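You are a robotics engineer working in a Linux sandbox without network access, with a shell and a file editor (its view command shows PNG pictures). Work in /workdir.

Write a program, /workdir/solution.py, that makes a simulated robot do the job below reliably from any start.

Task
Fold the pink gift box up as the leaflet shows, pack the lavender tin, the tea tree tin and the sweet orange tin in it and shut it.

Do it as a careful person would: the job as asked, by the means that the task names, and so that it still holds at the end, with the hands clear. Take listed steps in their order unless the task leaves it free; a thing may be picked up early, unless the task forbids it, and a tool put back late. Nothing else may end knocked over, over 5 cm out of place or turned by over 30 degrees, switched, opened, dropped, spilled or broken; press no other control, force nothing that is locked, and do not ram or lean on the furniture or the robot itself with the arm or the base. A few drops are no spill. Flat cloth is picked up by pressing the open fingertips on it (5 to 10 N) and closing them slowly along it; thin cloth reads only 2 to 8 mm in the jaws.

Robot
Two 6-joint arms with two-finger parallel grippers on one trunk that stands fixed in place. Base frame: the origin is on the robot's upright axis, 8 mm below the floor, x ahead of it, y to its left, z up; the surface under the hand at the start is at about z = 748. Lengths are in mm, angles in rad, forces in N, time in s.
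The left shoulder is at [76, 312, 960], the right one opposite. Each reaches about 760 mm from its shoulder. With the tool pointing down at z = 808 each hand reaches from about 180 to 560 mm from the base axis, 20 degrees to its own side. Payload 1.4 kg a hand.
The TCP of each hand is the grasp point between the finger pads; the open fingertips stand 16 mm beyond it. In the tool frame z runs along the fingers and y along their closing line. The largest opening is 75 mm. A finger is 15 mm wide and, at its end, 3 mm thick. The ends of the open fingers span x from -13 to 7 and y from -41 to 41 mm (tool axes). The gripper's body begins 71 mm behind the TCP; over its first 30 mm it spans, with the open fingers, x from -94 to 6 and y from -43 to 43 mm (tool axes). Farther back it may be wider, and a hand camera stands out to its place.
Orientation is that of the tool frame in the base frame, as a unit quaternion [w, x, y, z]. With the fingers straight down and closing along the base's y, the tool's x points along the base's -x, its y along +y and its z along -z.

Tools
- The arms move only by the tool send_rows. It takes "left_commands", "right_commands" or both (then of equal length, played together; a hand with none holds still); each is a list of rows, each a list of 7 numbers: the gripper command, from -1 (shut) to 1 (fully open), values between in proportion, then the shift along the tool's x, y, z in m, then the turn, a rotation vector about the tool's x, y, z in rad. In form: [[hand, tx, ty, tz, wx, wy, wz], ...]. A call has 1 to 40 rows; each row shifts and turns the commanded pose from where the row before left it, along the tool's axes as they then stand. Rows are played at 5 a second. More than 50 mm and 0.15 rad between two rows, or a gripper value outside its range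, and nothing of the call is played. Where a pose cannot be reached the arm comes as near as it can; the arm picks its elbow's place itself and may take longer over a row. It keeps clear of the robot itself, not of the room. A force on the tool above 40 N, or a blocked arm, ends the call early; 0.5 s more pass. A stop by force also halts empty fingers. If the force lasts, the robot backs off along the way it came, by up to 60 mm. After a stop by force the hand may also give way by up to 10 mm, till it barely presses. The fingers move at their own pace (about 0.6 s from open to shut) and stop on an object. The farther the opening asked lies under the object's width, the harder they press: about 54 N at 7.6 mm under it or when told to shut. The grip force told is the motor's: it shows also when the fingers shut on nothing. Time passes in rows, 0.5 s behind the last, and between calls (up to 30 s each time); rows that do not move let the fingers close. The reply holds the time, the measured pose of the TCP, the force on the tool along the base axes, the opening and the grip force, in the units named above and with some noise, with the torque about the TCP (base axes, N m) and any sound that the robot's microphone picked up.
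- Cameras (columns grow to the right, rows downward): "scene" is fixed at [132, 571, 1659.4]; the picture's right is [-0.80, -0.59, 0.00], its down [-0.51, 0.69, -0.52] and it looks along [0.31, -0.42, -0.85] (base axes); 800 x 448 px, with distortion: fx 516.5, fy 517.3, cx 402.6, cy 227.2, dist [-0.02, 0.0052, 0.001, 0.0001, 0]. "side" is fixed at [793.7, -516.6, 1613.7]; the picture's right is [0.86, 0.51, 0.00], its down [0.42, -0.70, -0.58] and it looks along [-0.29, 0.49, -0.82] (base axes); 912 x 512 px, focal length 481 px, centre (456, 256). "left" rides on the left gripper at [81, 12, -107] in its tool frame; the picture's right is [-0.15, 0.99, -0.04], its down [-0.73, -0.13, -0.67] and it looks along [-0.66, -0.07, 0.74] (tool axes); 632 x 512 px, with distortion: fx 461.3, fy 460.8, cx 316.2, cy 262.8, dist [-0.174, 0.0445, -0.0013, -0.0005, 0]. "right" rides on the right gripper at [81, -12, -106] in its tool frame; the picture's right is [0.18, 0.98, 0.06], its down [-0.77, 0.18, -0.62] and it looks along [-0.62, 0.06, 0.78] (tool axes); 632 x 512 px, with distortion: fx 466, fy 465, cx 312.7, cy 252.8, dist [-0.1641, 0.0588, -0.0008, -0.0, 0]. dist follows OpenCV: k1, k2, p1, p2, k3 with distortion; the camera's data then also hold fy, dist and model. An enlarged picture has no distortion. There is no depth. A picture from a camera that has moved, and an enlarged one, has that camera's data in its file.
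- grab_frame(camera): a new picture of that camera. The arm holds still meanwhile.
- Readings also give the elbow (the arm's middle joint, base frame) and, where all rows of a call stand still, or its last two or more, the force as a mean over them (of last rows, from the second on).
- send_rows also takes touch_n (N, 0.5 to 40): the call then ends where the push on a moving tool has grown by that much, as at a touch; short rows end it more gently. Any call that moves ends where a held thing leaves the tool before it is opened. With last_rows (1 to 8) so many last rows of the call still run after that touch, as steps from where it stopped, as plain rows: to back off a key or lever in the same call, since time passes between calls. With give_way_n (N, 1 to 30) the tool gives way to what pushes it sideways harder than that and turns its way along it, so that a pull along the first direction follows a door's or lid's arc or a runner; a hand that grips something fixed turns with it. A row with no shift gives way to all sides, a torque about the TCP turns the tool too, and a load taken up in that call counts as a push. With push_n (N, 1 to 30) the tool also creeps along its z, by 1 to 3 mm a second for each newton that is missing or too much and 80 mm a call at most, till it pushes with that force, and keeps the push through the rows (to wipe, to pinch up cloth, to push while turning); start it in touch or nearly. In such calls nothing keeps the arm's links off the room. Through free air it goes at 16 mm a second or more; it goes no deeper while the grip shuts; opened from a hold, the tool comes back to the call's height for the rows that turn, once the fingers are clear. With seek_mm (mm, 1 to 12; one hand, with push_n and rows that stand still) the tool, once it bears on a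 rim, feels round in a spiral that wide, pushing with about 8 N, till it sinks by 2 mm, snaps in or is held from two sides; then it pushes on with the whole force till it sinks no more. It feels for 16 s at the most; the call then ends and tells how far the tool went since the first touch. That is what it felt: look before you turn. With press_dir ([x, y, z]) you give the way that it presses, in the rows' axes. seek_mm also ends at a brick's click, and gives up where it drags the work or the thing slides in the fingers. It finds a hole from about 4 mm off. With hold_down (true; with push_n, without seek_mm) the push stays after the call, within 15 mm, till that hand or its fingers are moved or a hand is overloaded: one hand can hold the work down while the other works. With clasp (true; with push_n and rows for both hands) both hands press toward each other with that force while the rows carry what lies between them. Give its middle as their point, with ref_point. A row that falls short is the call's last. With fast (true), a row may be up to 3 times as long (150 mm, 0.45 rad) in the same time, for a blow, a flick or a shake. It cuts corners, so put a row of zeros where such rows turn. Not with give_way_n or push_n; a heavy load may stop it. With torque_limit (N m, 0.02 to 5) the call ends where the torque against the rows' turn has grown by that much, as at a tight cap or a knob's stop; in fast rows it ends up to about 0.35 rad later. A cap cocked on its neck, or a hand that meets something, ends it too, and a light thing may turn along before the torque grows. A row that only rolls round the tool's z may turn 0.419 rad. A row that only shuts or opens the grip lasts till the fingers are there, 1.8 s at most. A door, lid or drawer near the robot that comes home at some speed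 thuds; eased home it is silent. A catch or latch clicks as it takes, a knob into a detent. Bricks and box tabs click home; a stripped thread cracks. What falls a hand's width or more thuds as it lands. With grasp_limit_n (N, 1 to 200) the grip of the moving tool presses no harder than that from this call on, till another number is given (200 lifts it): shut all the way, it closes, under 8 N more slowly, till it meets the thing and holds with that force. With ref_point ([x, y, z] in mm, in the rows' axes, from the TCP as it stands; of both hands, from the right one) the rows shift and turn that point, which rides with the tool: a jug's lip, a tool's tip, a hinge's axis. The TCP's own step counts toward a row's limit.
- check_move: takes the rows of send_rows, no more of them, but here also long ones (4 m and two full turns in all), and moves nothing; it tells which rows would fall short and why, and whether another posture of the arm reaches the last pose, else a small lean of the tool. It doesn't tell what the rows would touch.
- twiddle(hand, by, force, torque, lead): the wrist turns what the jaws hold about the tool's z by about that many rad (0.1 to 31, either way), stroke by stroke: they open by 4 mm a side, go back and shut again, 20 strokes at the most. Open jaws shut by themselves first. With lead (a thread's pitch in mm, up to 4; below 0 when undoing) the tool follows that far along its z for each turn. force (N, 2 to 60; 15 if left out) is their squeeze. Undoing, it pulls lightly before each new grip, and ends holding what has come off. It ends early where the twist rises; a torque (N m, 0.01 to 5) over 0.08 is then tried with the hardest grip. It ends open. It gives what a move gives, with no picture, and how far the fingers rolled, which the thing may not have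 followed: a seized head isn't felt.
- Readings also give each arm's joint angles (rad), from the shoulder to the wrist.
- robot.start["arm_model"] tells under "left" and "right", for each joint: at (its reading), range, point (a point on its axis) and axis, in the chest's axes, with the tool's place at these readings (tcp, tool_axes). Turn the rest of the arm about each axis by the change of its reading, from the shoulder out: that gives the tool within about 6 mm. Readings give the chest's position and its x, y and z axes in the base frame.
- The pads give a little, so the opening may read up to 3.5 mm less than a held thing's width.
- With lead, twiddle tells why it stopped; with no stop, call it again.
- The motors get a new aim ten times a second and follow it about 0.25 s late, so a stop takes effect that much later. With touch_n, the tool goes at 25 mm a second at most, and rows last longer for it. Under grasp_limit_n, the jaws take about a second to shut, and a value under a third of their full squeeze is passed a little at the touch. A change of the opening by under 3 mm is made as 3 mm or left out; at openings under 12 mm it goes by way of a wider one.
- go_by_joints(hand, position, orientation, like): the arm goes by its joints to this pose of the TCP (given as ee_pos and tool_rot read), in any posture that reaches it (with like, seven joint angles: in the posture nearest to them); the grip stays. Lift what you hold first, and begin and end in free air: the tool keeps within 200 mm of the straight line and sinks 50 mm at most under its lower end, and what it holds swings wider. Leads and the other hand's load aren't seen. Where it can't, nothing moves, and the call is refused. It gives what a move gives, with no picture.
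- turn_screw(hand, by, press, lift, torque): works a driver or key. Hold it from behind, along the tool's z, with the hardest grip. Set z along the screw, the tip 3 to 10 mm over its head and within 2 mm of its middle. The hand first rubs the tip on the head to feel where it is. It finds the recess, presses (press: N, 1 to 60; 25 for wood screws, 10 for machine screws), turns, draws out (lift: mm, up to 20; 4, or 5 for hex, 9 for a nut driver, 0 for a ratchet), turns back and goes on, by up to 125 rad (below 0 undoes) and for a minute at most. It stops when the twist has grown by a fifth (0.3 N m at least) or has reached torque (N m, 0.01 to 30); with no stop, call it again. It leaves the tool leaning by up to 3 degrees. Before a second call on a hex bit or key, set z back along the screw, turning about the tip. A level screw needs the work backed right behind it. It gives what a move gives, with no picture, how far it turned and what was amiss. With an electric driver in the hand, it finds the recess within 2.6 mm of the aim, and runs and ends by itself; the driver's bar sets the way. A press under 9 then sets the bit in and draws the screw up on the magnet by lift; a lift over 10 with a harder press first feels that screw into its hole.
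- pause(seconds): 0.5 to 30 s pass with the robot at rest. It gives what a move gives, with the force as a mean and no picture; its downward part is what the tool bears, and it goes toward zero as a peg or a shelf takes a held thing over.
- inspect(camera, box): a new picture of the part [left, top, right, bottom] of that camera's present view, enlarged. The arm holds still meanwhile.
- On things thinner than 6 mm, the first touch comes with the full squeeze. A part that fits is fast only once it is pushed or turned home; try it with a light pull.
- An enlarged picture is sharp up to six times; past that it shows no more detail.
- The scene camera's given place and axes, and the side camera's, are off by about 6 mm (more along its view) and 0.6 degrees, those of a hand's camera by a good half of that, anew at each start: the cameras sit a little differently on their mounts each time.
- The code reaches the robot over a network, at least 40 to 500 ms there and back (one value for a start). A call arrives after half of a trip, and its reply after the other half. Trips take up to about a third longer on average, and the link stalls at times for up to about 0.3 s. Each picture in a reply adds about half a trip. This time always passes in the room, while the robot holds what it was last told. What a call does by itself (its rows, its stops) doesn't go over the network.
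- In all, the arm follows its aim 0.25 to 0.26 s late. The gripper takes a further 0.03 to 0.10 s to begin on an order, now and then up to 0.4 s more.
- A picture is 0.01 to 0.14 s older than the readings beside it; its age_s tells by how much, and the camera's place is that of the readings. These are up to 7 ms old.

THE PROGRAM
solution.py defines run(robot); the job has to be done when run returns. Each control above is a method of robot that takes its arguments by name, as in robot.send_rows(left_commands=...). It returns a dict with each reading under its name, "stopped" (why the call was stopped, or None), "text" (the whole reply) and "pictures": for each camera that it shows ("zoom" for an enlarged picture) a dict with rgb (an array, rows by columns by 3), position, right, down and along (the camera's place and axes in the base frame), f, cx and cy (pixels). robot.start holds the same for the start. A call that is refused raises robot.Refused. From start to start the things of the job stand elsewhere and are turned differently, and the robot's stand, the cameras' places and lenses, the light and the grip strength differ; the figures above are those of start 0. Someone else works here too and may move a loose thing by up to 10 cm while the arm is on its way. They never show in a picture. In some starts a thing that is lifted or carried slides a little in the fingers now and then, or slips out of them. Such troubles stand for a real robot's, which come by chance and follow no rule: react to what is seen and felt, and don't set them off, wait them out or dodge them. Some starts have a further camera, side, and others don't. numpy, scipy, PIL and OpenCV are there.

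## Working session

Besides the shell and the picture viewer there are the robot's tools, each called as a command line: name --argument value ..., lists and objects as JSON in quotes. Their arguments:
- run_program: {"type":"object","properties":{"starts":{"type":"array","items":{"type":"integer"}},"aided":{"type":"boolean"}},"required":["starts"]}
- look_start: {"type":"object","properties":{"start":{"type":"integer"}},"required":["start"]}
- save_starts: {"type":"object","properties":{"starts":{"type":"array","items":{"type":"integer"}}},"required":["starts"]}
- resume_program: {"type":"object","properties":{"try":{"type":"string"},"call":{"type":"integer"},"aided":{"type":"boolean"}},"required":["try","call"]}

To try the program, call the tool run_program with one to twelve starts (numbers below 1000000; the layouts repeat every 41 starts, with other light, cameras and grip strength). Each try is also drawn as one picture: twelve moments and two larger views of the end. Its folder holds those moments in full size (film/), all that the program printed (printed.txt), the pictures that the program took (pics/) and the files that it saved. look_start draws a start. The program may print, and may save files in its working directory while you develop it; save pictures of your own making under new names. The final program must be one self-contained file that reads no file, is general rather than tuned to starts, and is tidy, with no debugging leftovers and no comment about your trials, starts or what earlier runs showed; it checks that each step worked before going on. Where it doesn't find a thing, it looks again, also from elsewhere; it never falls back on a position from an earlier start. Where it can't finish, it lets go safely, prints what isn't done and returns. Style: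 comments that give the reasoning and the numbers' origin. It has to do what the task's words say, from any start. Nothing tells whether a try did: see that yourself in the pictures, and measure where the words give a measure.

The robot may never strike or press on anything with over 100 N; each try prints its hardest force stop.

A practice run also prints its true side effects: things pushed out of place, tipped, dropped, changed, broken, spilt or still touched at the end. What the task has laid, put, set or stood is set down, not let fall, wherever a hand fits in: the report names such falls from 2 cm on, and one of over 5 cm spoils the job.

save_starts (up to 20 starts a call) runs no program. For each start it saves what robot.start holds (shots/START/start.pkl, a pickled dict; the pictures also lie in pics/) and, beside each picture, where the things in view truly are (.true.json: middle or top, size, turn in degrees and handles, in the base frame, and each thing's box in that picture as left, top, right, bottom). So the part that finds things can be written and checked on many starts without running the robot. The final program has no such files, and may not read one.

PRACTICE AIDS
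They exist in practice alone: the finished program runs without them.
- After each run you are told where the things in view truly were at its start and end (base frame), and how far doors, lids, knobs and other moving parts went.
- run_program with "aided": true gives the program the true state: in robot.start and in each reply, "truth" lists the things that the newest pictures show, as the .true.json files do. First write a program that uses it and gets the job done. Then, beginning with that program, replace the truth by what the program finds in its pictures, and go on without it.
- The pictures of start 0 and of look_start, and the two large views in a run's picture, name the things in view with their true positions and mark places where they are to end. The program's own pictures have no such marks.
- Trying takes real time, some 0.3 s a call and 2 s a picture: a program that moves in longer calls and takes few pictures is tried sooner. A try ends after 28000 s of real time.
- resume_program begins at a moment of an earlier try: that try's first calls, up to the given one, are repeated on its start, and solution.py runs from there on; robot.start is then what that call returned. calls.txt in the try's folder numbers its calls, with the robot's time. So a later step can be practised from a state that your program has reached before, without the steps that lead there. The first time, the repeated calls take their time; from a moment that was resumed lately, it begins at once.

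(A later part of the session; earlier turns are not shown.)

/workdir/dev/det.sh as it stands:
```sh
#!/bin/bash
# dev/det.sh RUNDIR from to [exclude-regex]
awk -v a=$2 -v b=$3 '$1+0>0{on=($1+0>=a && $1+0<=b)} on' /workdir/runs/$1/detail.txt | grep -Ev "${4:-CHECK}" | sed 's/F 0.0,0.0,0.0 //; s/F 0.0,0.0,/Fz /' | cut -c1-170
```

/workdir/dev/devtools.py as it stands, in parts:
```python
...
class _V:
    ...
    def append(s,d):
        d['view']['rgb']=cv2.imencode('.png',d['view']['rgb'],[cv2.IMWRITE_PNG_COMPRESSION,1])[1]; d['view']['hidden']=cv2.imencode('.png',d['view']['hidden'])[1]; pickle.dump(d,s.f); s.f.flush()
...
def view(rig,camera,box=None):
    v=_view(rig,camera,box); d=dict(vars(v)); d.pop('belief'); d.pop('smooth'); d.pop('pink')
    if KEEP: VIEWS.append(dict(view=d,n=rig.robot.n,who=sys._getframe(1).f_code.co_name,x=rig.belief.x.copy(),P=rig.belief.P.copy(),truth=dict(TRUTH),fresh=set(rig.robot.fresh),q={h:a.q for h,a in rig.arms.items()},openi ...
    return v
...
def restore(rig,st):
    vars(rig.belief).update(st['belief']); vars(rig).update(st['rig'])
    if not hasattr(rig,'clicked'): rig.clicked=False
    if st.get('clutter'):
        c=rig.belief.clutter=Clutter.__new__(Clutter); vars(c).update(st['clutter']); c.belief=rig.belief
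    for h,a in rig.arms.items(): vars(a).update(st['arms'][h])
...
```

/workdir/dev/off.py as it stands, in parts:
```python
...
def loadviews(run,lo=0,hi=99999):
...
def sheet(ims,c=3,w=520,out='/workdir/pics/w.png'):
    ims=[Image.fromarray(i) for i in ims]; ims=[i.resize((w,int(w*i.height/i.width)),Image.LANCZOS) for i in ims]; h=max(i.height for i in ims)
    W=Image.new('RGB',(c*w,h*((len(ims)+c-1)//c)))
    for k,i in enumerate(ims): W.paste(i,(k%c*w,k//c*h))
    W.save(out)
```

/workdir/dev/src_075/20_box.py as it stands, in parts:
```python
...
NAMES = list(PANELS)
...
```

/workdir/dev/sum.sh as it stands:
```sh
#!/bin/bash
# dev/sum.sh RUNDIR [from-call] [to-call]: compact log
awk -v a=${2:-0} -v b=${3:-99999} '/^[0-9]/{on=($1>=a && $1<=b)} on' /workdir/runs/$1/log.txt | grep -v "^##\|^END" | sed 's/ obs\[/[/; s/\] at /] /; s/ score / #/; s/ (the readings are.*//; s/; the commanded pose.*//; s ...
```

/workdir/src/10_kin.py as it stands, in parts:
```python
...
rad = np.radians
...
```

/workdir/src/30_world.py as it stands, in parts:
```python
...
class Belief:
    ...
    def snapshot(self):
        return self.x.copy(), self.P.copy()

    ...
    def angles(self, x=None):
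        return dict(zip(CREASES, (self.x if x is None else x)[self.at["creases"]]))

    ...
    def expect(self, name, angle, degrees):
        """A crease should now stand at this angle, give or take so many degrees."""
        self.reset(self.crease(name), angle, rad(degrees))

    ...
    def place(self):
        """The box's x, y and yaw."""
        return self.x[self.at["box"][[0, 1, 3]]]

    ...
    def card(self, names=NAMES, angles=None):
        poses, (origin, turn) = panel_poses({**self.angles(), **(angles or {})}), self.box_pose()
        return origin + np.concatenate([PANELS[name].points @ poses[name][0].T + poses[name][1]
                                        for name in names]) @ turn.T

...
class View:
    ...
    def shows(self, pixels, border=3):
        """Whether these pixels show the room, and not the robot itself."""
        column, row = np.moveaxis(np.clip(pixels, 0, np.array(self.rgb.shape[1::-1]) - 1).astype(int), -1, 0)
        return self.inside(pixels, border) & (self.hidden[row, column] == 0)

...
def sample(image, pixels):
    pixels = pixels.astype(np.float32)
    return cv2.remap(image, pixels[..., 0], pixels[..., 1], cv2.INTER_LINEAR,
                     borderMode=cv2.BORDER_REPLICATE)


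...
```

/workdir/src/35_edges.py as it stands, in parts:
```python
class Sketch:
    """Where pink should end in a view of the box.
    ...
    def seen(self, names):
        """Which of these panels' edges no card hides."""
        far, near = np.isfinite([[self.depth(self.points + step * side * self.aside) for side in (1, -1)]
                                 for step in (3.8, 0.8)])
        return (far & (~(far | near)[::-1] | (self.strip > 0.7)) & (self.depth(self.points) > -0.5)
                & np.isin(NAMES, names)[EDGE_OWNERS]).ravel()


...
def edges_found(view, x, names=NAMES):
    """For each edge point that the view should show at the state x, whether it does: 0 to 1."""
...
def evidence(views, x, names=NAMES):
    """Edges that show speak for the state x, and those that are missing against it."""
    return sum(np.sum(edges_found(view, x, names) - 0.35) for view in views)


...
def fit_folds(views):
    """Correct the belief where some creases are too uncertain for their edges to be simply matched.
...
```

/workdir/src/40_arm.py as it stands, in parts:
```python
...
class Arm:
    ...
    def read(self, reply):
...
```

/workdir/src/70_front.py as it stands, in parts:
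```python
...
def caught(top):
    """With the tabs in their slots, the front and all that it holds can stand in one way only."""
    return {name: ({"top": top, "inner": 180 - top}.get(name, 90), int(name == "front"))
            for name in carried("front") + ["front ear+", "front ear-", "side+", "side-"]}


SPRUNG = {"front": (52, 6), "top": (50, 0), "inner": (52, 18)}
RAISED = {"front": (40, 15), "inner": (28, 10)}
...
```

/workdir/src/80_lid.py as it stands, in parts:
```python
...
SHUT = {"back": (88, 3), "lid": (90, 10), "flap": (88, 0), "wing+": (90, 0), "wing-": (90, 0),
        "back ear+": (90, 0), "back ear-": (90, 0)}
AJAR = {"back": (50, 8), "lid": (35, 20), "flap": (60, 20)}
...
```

```bash
cd /workdir/dev && cat > t_rec.py <<'EOF'
from off import *
def stray(view):
    pixels=view.pixels(view.belief.card())
    pixels=pixels[view.shows(pixels)]
    if len(pixels)<5: return 0
    pink=sample(cv2.dilate(view.pink,np.ones((5,5))),pixels[None])[0]
    return int(np.sum(pink<np.median(pink)-0.15))
import re
for run in ['094_start12','094_start18','094_start5','094_start1','094_start13','094_start14']:
    log=open(f'/workdir/runs/{run}/log.txt').read().split('\n')
    marks=[(int(l.split()[0]),l.split()[1]) for l in log if re.match(r'\d+ [A-Z_]+',l)]
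    for (n,name),nxt in zip(marks,marks[1:]+[(99999,'')]):
        if name not in('ROLL_FRONT','PRESS_FRONT','CLOSE_LID'): continue
        vs=[v for v in loadviews(run,n,nxt[0]) if v.d['who'] in('look_at','close_up')][:2]
        if len(vs)<2: continue
        b=vs[0].belief; vs[1].belief=b
        outs={'ROLL_FRONT':[caught(77),SPRUNG,RAISED,{"inner":(30,15)}],'PRESS_FRONT':[caught(90),SPRUNG],'CLOSE_LID':[SHUT,AJAR]}[name]
        before=b.snapshot(); res=[]
        for o in outs:
            for k,(a,s) in o.items(): b.expect(k,rad(a),s)
            f=fit_folds(vs); res.append(f'{f:.2f} ev{evidence(vs,b.x):.0f} st{[stray(v) for v in vs]}'); b.restore(before)
        print(run,n,name,round(vs[0].d['truth']['front']['now']),' | '.join(res))
EOF
python3 t_rec.py
```

```text
094_start12 545 ROLL_FRONT 0 0.79 ev242 st[2, 14] | 0.84 ev301 st[16, 66] | 0.89 ev354 st[5, 57] | 0.89 ev353 st[6, 53]
094_start12 596 ROLL_FRONT 89 0.96 ev365 st[27, 17] | 0.93 ev387 st[31, 32] | 0.95 ev364 st[33, 89] | 0.95 ev384 st[33, 31]
094_start12 653 ROLL_FRONT 89 0.96 ev363 st[33, 15] | 0.93 ev383 st[47, 28] | 0.95 ev361 st[46, 48] | 0.95 ev381 st[47, 28]
094_start12 712 ROLL_FRONT 89 0.95 ev357 st[35, 48] | 0.92 ev378 st[39, 61] | 0.95 ev360 st[39, 51] | 0.94 ev377 st[36, 62]
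094_start12 771 ROLL_FRONT 89 0.96 ev364 st[31, 18] | 0.93 ev385 st[42, 31] | 0.95 ev363 st[43, 27] | 0.95 ev382 st[43, 30]
094_start12 830 ROLL_FRONT 89 0.96 ev361 st[35, 16] | 0.92 ev379 st[39, 27] | 0.95 ev359 st[41, 21] | 0.94 ev379 st[44, 25]
094_start18 499 ROLL_FRONT 90 0.92 ev370 st[69, 7] | 0.84 ev320 st[170, 12] | 0.81 ev338 st[129, 76] | 0.75 ev290 st[145, 217]
094_start18 552 PRESS_FRONT 89 0.93 ev347 st[44, 6] | 0.89 ev348 st[41, 58]
094_start18 584 ROLL_FRONT 89 0.92 ev386 st[84, 8] | 0.91 ev347 st[100, 17] | 0.85 ev366 st[79, 34] | 0.82 ev376 st[96, 32]
094_start18 637 PRESS_FRONT 89 0.93 ev347 st[24, 14] | 0.89 ev349 st[22, 71]
094_start18 669 ROLL_FRONT 89 0.94 ev387 st[44, 9] | 0.92 ev346 st[39, 12] | 0.87 ev369 st[31, 36] | 0.84 ev381 st[48, 34]
094_start18 722 PRESS_FRONT 89 0.90 ev346 st[73, 10] | 0.86 ev348 st[70, 61]
094_start18 754 ROLL_FRONT 89 0.92 ev354 st[63, 8] | 0.91 ev352 st[65, 12] | 0.87 ev368 st[66, 30] | 0.91 ev352 st[65, 13]
094_start18 813 ROLL_FRONT 89 0.92 ev390 st[88, 10] | 0.83 ev382 st[107, 32] | 0.86 ev369 st[86, 37] | 0.83 ev380 st[106, 32]
094_start18 866 PRESS_FRONT 89 0.95 ev346 st[13, 17] | 0.91 ev350 st[13, 68]
094_start18 898 ROLL_FRONT 89 0.95 ev392 st[42, 22] | 0.94 ev354 st[41, 14] | 0.89 ev378 st[32, 41] | 0.86 ev389 st[47, 37]
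094_start18 951 PRESS_FRONT 89 0.92 ev345 st[50, 22] | 0.91 ev346 st[50, 38]
094_start5 482 ROLL_FRONT 90 0.93 ev337 st[58, 24] | 0.93 ev359 st[44, 35] | 0.93 ev338 st[44, 28] | 0.79 ev278 st[47, 236]
094_start5 539 ROLL_FRONT 90 0.94 ev343 st[69, 21] | 0.93 ev331 st[72, 35] | 0.93 ev335 st[74, 29] | 0.91 ev329 st[72, 35]
094_start5 592 PRESS_FRONT 89 0.97 ev314 st[3, 26] | 0.83 ev275 st[86, 37]
094_start5 616 ROLL_FRONT 89 0.97 ev344 st[11, 27] | 0.97 ev338 st[12, 36] | 0.97 ev346 st[13, 32] | 0.97 ev345 st[11, 27]
094_start5 673 PRESS_FRONT 89 0.98 ev314 st[4, 19] | 0.85 ev286 st[95, 36]
094_start5 695 ROLL_FRONT 89 0.97 ev342 st[11, 22] | 0.97 ev336 st[13, 35] | 0.97 ev345 st[13, 24] | 0.97 ev342 st[12, 24]
094_start5 752 PRESS_FRONT 89 0.97 ev312 st[4, 24] | 0.85 ev284 st[91, 37]
094_start5 774 ROLL_FRONT 89 0.93 ev335 st[79, 25] | 0.92 ev329 st[80, 37] | 0.92 ev337 st[81, 30] | 0.93 ev335 st[80, 25]
094_start5 831 PRESS_FRONT 89 0.98 ev312 st[1, 24] | 0.85 ev284 st[84, 37]
094_start5 853 ROLL_FRONT 89 0.93 ev336 st[78, 25] | 0.93 ev331 st[80, 37] | 0.92 ev339 st[80, 28] | 0.93 ev337 st[80, 26]
094_start5 910 PRESS_FRONT 89 0.97 ev310 st[4, 21] | 0.85 ev283 st[88, 38]
094_start1 531 ROLL_FRONT 52 0.71 ev200 st[176, 63] | 0.76 ev243 st[167, 65] | 0.65 ev197 st[168, 73] | 0.66 ev190 st[167, 146]
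094_start1 584 ROLL_FRONT 90 0.85 ev247 st[28, 5] | 0.81 ev246 st[28, 25] | 0.80 ev237 st[29, 31] | 0.81 ev231 st[28, 23]
094_start1 635 PRESS_FRONT 89 0.86 ev250 st[14, 23] | 0.81 ev246 st[13, 34]
094_start1 1174 CLOSE_LID 89 0.61 ev139 st[56, 39] | 0.48 ev62 st[86, 401]
094_start13 552 ROLL_FRONT 90 0.92 ev310 st[30, 14] | 0.90 ev263 st[54, 129] | 0.78 ev261 st[104, 170] | 0.84 ev242 st[28, 191]
094_start13 601 PRESS_FRONT 89 0.96 ev322 st[33, 13] | 0.94 ev285 st[32, 127]
094_start13 1165 CLOSE_LID 89 0.88 ev252 st[38, 90] | 0.49 ev103 st[414, 320]
094_start14 558 ROLL_FRONT 90 0.97 ev341 st[46, 41] | 0.71 ev275 st[126, 216] | 0.87 ev280 st[135, 226] | 0.86 ev261 st[134, 118]
094_start14 611 PRESS_FRONT 89 0.97 ev363 st[16, 96] | 0.85 ev297 st[65, 199]
```

```bash
cd /workdir/dev && cat > t_rec2.py <<'EOF'
from off import *
def drawall(v):
    I=v.rgb.copy(); sk=Sketch(v,v.belief.x); m=sk.seen(NAMES)&v.shows(sk.lines[0]); f=edges_found(v,v.belief.x)
    for u,w in zip(sk.lines[0][m],f): cv2.circle(I,(int(round(u[0])),int(round(u[1]))),1,(0,255,0) if w>.4 else (0,0,255),-1)
    return I
ims=[]
for run,lo,hi in [('094_start12',590,596),('094_start5',525,539)]:
    vs=[v for v in loadviews(run,lo,hi) if v.d['who'] in('look_at','close_up')][:2]
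    b=vs[0].belief; vs[1].belief=b; before=b.snapshot()
    for o in [caught(77)]:
        for k,(a,s) in o.items(): b.expect(k,rad(a),s)
        f=fit_folds(vs); ims+=[drawall(v) for v in vs]; print(f,{k:round(np.degrees(a)) for k,a in b.angles().items()},b.place(),vs[0].d['tbox']); b.restore(before)
sheet(ims,2,760)
EOF
python3 t_rec2.py
```

```text
0.9586538 {'front': 89, 'top': 77, 'inner': 103, 'back': 0, 'lid': 0, 'flap': 0, 'side+': 90, 'side-': 90, 'front ear+': 90, 'front ear-': 90, 'back ear+': 90, 'back ear-': 82, 'wing+': 0, 'wing-': 0} [ 384.51 -138.29    3.1 ] [ 380.83 -140.23  751.      3.1 ]
0.9326283 {'front': 90, 'top': 77, 'inner': 103, 'back': 0, 'lid': 0, 'flap': 0, 'side+': 90, 'side-': 90, 'front ear+': 90, 'front ear-': 90, 'back ear+': 87, 'back ear-': 87, 'wing+': 0, 'wing-': 0} [ 396.1  -171.12    3.12] [ 398.98 -172.11  746.      3.12]
```

View /workdir/pics/w.png

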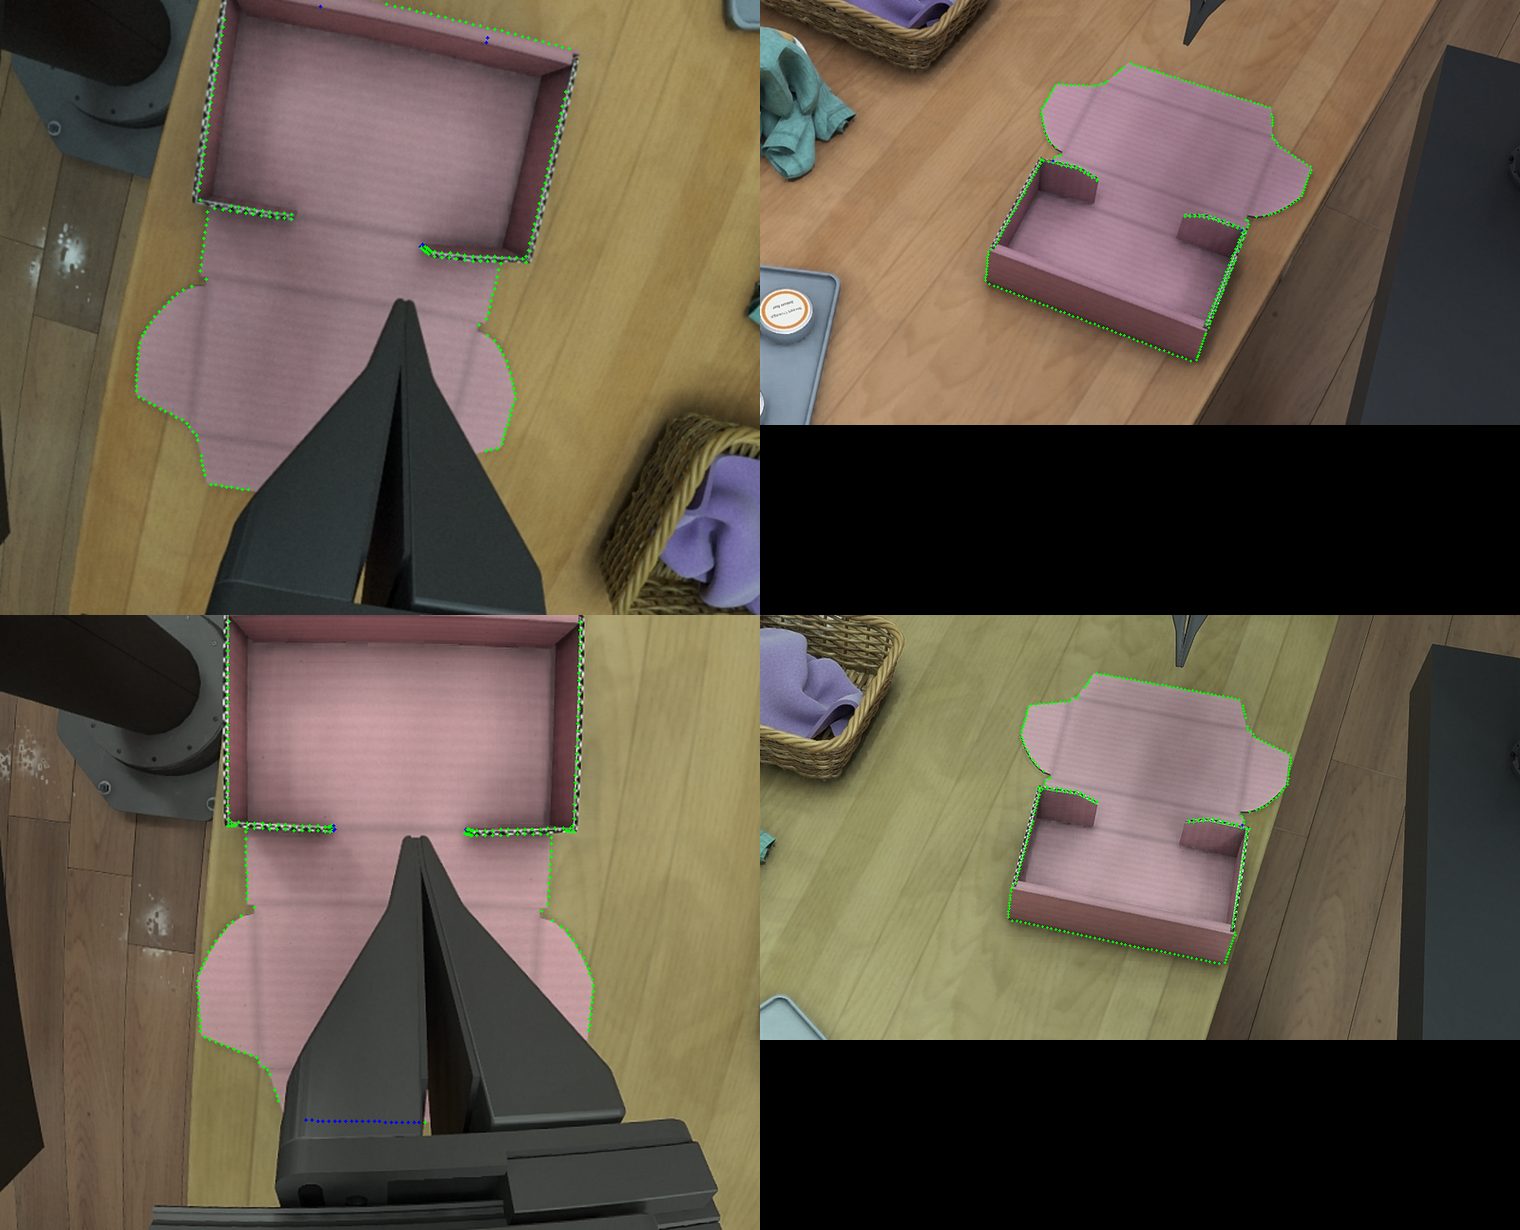

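```bash
cd /workdir && dev/sum.sh 094_start1 | cut -c1-230; grep -h "would fall short" runs/094_start17/log.txt | head -2
```

```text
67 RAISE_PANEL s- 163 #18 [4] 325,-152,174 s-=25/22 be-=-3/0
94 RAISE_PANEL s- 163 #22 [4] 308,-152,174 s-=79^104
119 RAISE_PANEL s- 173 #14 [4] 294,-151,174 s-=90^144 fe-=-18 be-=-19
144 CARRY 395,-120,166 #19 [4] 390,-118,167
163 RAISE_PANEL s+ 163 #17 [4] 395,-120,166 s+=26^58 be+=-6/0
188 RAISE_PANEL s+ 163 #19 [4] 394,-120,167 s+=80^125 be+=0
213 RAISE_PANEL s+ 173 #17 [4] 393,-120,167 s+=89^145 fe+=-18 be+=-18
238 CARRY 375,-150,170 #24 [6] 378,-151,170
259 FOLD_EAR fe+ #14 [4] 378,-152,170 s+=86 fe+=35
298 FOLD_EAR fe+ #29 [4] 379,-150,170 fe+=87
339 CARRY 355,-75,182 #24 [6] 354,-79,181
362 FOLD_EAR fe- #22 [4] 353,-78,181 s-=87 fe-=87
401 FOLD_EAR be+ #18 [6] 354,-78,181 be+=89
442 FOLD_EAR be- #23 [6] 353,-79,181 be-=87
485 CARRY 375,-105,174 #24 [6] 373,-107,174
506 RAISE_PANEL inner 50 #16 [4] 371,-125,175 top=-1/3^12 inner=22/17^43 fe-=81
531 ROLL_FRONT #14 [4] 370,-125,174 front=50^90 top=50/53^93 inner=48/41^74 s+=90 s-=90 fe-=87
584 ROLL_FRONT #19 [4] 371,-124,175 front=90 top=77 inner=103^111 fe+=90 fe-=90
635 PRESS_FRONT #22  !! 644 heard: click, click [6] 369,-123,175 top=90 inner=90
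661 CARRY 395,-30,174 #25 [6] 395,-30,174
684 RAISE_PANEL w+ 156 #14 [10] 408,-25,177 w+=35/29^69
717 RAISE_PANEL w+ 156 #17 [4] 408,-24,177 w+=90^154
744 CARRY 355,-75,166 #25 [6] 358,-72,166
769 RAISE_PANEL w- 156 #10 [10] 345,-69,166 w-=29/35^66
800 RAISE_PANEL w- 156 #15 [4] 343,-68,166 w-=94^158
827 RAISE_PANEL flap 121 #15 [10] 342,-67,166 flap=38^72
858 RAISE_PANEL flap 121 #15 [4] 342,-68,166 flap=73^126
883 LIFT_BACK #18 [6] 343,-68,166 back=15^24
924 CARRY 355,-150,174 #25 [6] 356,-147,174 top=90/85 inner=90/94
945 RAISE_BACK #9 [6] 358,-147,174 back=43
987 CARRY 385,-60,174 #25 [6] 383,-61,174
1008 PACK_TIN lavender tin #11 TROUBLE the lavender tin is not where it was 16 [ 'pack_tin'] [6] 382,-60,174
1035 PACK_TIN lavender tin #11 [6] 382,-60,174
1073 PACK_TIN tea tree tin #15 [6] 382,-60,174
1111 PACK_TIN sweet orange tin #13 [6] 382,-60,174
1153 CARRY 385,-75,170 #25 [6] 388,-72,170
1174 CLOSE_LID #14 [4] 388,-71,170 back=86 lid=92 flap=88^122 be-=90 w-=90/93
TROUBLE right hand would fall short: row 6, 7 (row 6: the arm would meet the robot's body; short by 12.0 mm and 0.0 rad; no clear posture reaches the last pose from here; it does with the tool turned by [0.122, 0.227, -0.052] rad about the base axes) 31 ['attempt', 'perform', 'perform', 'spy', 'fold_ear', 'sink', 'travel', 'move', 'play', 'play']
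TROUBLE right hand would fall short: row 6, 7 (row 6: the arm would meet the robot's body; short by 12.0 mm and 0.0 rad; no clear posture reaches the last pose from here; it does with the tool turned by [0.122, 0.227, -0.052] rad about the base axes) 31 ['attempt', 'perform', 'perform', 'spy', 'fold_ear', 'sink', 'travel', 'move', 'play', 'play']
```

```bash
cd /workdir && dev/det.sh 094_start1 67 190 "CHECK|evidence|glance|obs" | grep -v "^[0-9]* \(sink\|land\|carry\|shut\)" | cut -c1-150; echo; dev/sum.sh 094_start0 | cut -c1-200; grep -n "pry\|dwell" runs/094_start0/detail.txt | cut -c1-170
```

```text
67 RAISE_PANEL s- 163 score 18
80 pry r -110,1.4,-2.5 err 1.1,0.1,-1.9 Fz -24 |26| 
82 pry r -107,-2.3,-1.9 err 2.0,-3.8,-1.4 F 6.5,0.0,-24 |23| open 69.2 13.9 box=[346, -150, 734],174,t0
84 pry r -71,-3.8,0.3 err 27,-5.3,-20 F 6.5,0.0,-22 |22| open 8.6 0.1 box=[334, -151, 734],174,t0 s-=22
85 154s == dwell box=[333, -151, 734],174,t0 s-=22
87 pry r -105,1.8,6.2 err -0.7,4.9,3.4 |5| 
94 RAISE_PANEL s- 163 score 22
105 pry r -105,-2.9,-2.1 err 0.1,-2.9,-1.5 Fz -24 |25| 
107 pry r -103,-4.4,-1.6 err -0.5,-4.7,-1.0 F 6.5,-0.0,-24 |22| open 72.0 14.0 box=[332, -151, 734],174,t0
109 pry r -68,-6.2,3.8 err 19,-6.4,-13 F 6.5,-0.0,-22 |24| open 34.8 0.0 box=[317, -151, 734],174,t0 s-=104
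110 188s == dwell box=[317, -151, 734],174,t0 s-=137 fe-=-4 be-=-4
112 pry r -100,-0.0,5.7 err -2.2,6.1,3.5 |6| box=[316, -151, 734],174,t0 s-=78 fe-=-1 be-=-1
114 rise r -99,-5.1,113 err -1.4,0.8,-0.9 |3| box=[316, -150, 734],174,t0
119 RAISE_PANEL s- 173 score 14
130 pry r -86,-24,-2.0 err 0.2,-2.4,-0.9 Fz -24 |25| 
132 pry r -72,-25,-1.9 err 3.6,-3.6,-1.1 F 6.5,0.0,-24 |21| open 55.4 4.6 box=[314, -151, 734],175,t0
134 pry r -45,-26,1.9 err 16,-5.0,-9.1 F 6.5,0.0,-22 |25| open 23.8 6.1 box=[303, -150, 734],175,t0 s-=144 fe-=-20 be-=-20
135 222s == dwell box=[303, -150, 734],175,t0 s-=152 fe-=-40 be-=-41
137 pry r -82,-25,6.8 err 1.7,1.9,-0.4 |3| s-=89 fe-=-18 be-=-18
144 CARRY 395,-120,166 score 19
163 RAISE_PANEL s+ 163 score 17
174 pry r 116,-0.4,-2.2 err 1.6,-1.5,-1.1 Fz -24 |25| 
176 pry r 113,1.1,-1.8 err 0.7,-0.4,-0.7 F -6.5,0.0,-24 |26| open 68.0 12.6 box=[397, -115, 734],167,t0
178 pry r 103,6.6,20 err 1.6,5.2,0.1 F -6.5,0.0,-22 |24| open 56.0 8.2 s+=58
179 278s == dwell box=[403, -117, 734],167,t0 s+=25 s-=88 fe-=-18 be-=-18
181 pry r 122,6.6,7.7 err -0.1,1.0,-0.6 |3| 
188 RAISE_PANEL s+ 163 score 19


76 RAISE_PANEL s- 163 #22 TROUBLE the box is not as it was 22 [ 'raise_panel', 'glance', 'glance'] [4] 411,-133,223
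92 RAISE_PANEL s- 163 #22 TROUBLE the box is not as it was 22 [ 'raise_panel', 'glance', 'glance'] [4] 411,-133,223
106 RAISE_PANEL s- 163 #22 TROUBLE the box is not as it was 22 [ 'raise_panel', 'glance', 'glance'] [4] 411,-133,223
120 RAISE_PANEL s- 163 #22 TROUBLE the box is not as it was 22 [ 'raise_panel', 'glance', 'glance'] [4] 411,-133,223
134 RAISE_PANEL s- 163 #22 TROUBLE the box is not as it was 22 [ 'raise_panel', 'glance', 'glance'] [4] 411,-133,223
148 RAISE_PANEL s- 163 #22 [4] 400,-146,223 EXC Failed('the side- does not stay up') ['fold_sides:2389', 'fold_up:2384']
60:159 pry r -113,-0.4,0.7 err -1.3,-1.0,-0.0 F 0.0,0.0,-24 |26| 
61:161 pry r -110,0.0,0.1 err -1.1,-0.5,-0.7 F 6.5,0.0,-24 |23| open 71.3 8.1 box=[416, -133, 750],223,t0
62:163 pry r -64,-4.4,3.7 err 35,-4.9,-18 F 6.5,0.0,-22 |22| open 9.4 0.0 box=[404, -147, 750],223,t0
63:164 240s == dwell box=[404, -146, 750],223,t0
64:166 pry r -96,-1.3,5.3 err 1.4,3.0,-0.9 F 0.0,0.0,0.0 |6| box=[405, -146, 750],223,t0
```

```bash
cd /workdir && for s in 5 12 13 14 17 18; do echo == $s; dev/sum.sh 094_start$s | grep "RAISE_PANEL\|CARRY\|DRAG" | sed 's/RAISE_PANEL //; s/\[[0-9]*\]//; s/ [fb]e[+-]=[^ ]*//g; s/^[0-9]* //' | cut -c1-70 | paste -sd'|' ; done
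```

```text
== 5
s- 163 #20  425,-108,159 s-=20/24|s- 163 #20  425,-107,159 s-=80^121|s- 173 #20  422,-106,159 s-=89^146|s+ 163 #17  431,-111,159 s+=21^55|s+ 163 #16  432,-110,159 s+=79^90|s+ 173 #14  432,-110,159 s+=91^145|CARRY 395,-165,178 #24  394,-164,178|inner 50 #16  396,-170,179 top=-1/6^19 inner=24/13^36
== 12
s+ 163 #17  464,-231,140 s+=31^58|s+ 163 #16  463,-230,140 s+=84^139|s+ 173 #13  464,-230,140 s+=94^146|CARRY 385,-135,178 #24  388,-136,178|s- 163 #21  381,-137,178 s-=23^54|s- 163 #20  380,-136,178 s-=81^137|s- 173 #17  374,-136,178 s-=94^145|CARRY 385,-225,178 #24  383,-225,178|inner 50 #16  376,-224,175 inner=30/26^50|CARRY 385,-135,178 #24  383,-139,178
== 13
s- 163 #22  327,-30,176 s-=23|s- 163 #22  315,-30,176 s-=74^113|s- 173 #20  312,-31,176 s-=92^144|CARRY 385,-135,178 #18  382,-134,178|s+ 163 #12  390,-134,178 s+=25|s+ 163 #17  388,-135,178 s+=82^135|s+ 173 #14  391,-134,178 s+=92^146|CARRY 385,-60,182 #24  385,-62,182|CARRY 385,-135,178 #24  389,-135,179 s+=85|inner 50 #16  389,-159,179 inner=22/19^46|w+ 156 #16  396,-153,183 w+=21/27^45|w+ 156 #19  396,-155,182 w+=89^153|w- 156 #19  380,-148,178 w-=24^51|w- 156 #22  378,-148,178 w-=91^156|flap 121 #19  379,-127,178 flap=30^70|flap 121 #19  379,-127,178 flap=73^127|CARRY 385,-75,178 #25  384,-75,177
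== 14
s- 163 #12  460,-82,174 s-=28/16|s- 163 #11  438,-86,174 s-=34/31^60|s- 173 #14  421,-88,175 s-=72^136|s- 175 #20  417,-87,175 s-=88^144|CARRY 405,-135,182 #24  405,-134,182|s+ 163 #15  419,-135,183 s+=27^58|s+ 163 #12  420,-134,183 s+=83^140|CARRY 415,-165,182 #24  415,-162,182 s-=84|s+ 173 #9  417,-163,183 s+=92^145|inner 50 #16  418,-164,183 top=0/6^20 inner=16/20^39|CARRY 425,-90,178 #25  426,-88,178|w+ 156 #12  427,-88,178 w+=42/39^71|CARRY 415,-210,186 #25  417,-209,186|w+ 156 #8  417,-210,186 w+=92^156|w- 156 #22  401,-205,184 w-=25/28|w- 156 #20  403,-204,184 w-=91^149|flap 121 #20  403,-203,184 flap=37^68|flap 121 #20  403,-205,184 flap=74^126|CARRY 405,-120,178 #25  406,-120,178 top=90/88 inner=90
== 17
s- 163 #18  313,-322,170|s- 163 #17  302,-320,171 s-=29^56|s- 163 #12  300,-318,170 s-=84^136|CARRY 345,-330,170 #23  343,-328,170|s- 172 #17  335,-327,171 s-=95^145|CARRY 365,-345,158 #18  363,-346,158|s+ 163 #14  370,-349,158 s+=25|s+ 163 #17  370,-348,158 s+=81^119|s+ 173 #19  372,-348,158 s+=94^145|CARRY 335,-345,174 #18  335,-344,174|CARRY 365,-300,174 #19  360,-306,174
== 18
DRAG 395,-135,205 #22  413,-125,204|DRAG 395,-135,204 #22  404,-129,204|s+ 163 #17  411,-127,204 s+=24^54|s+ 163 #11  410,-127,204 s+=82^139|CARRY 395,-120,182 #24  396,-121,182|s+ 173 #14  396,-121,182 s+=90^145|s- 163 #22  391,-122,183 s-=24|s- 163 #22  390,-122,182 s-=81^119|s- 173 #21  385,-122,183 s-=92^145|CARRY 375,-90,190 #24  373,-93,190|inner 50 #16  370,-93,189 top=-0/3^14 inner=27/22^44
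```

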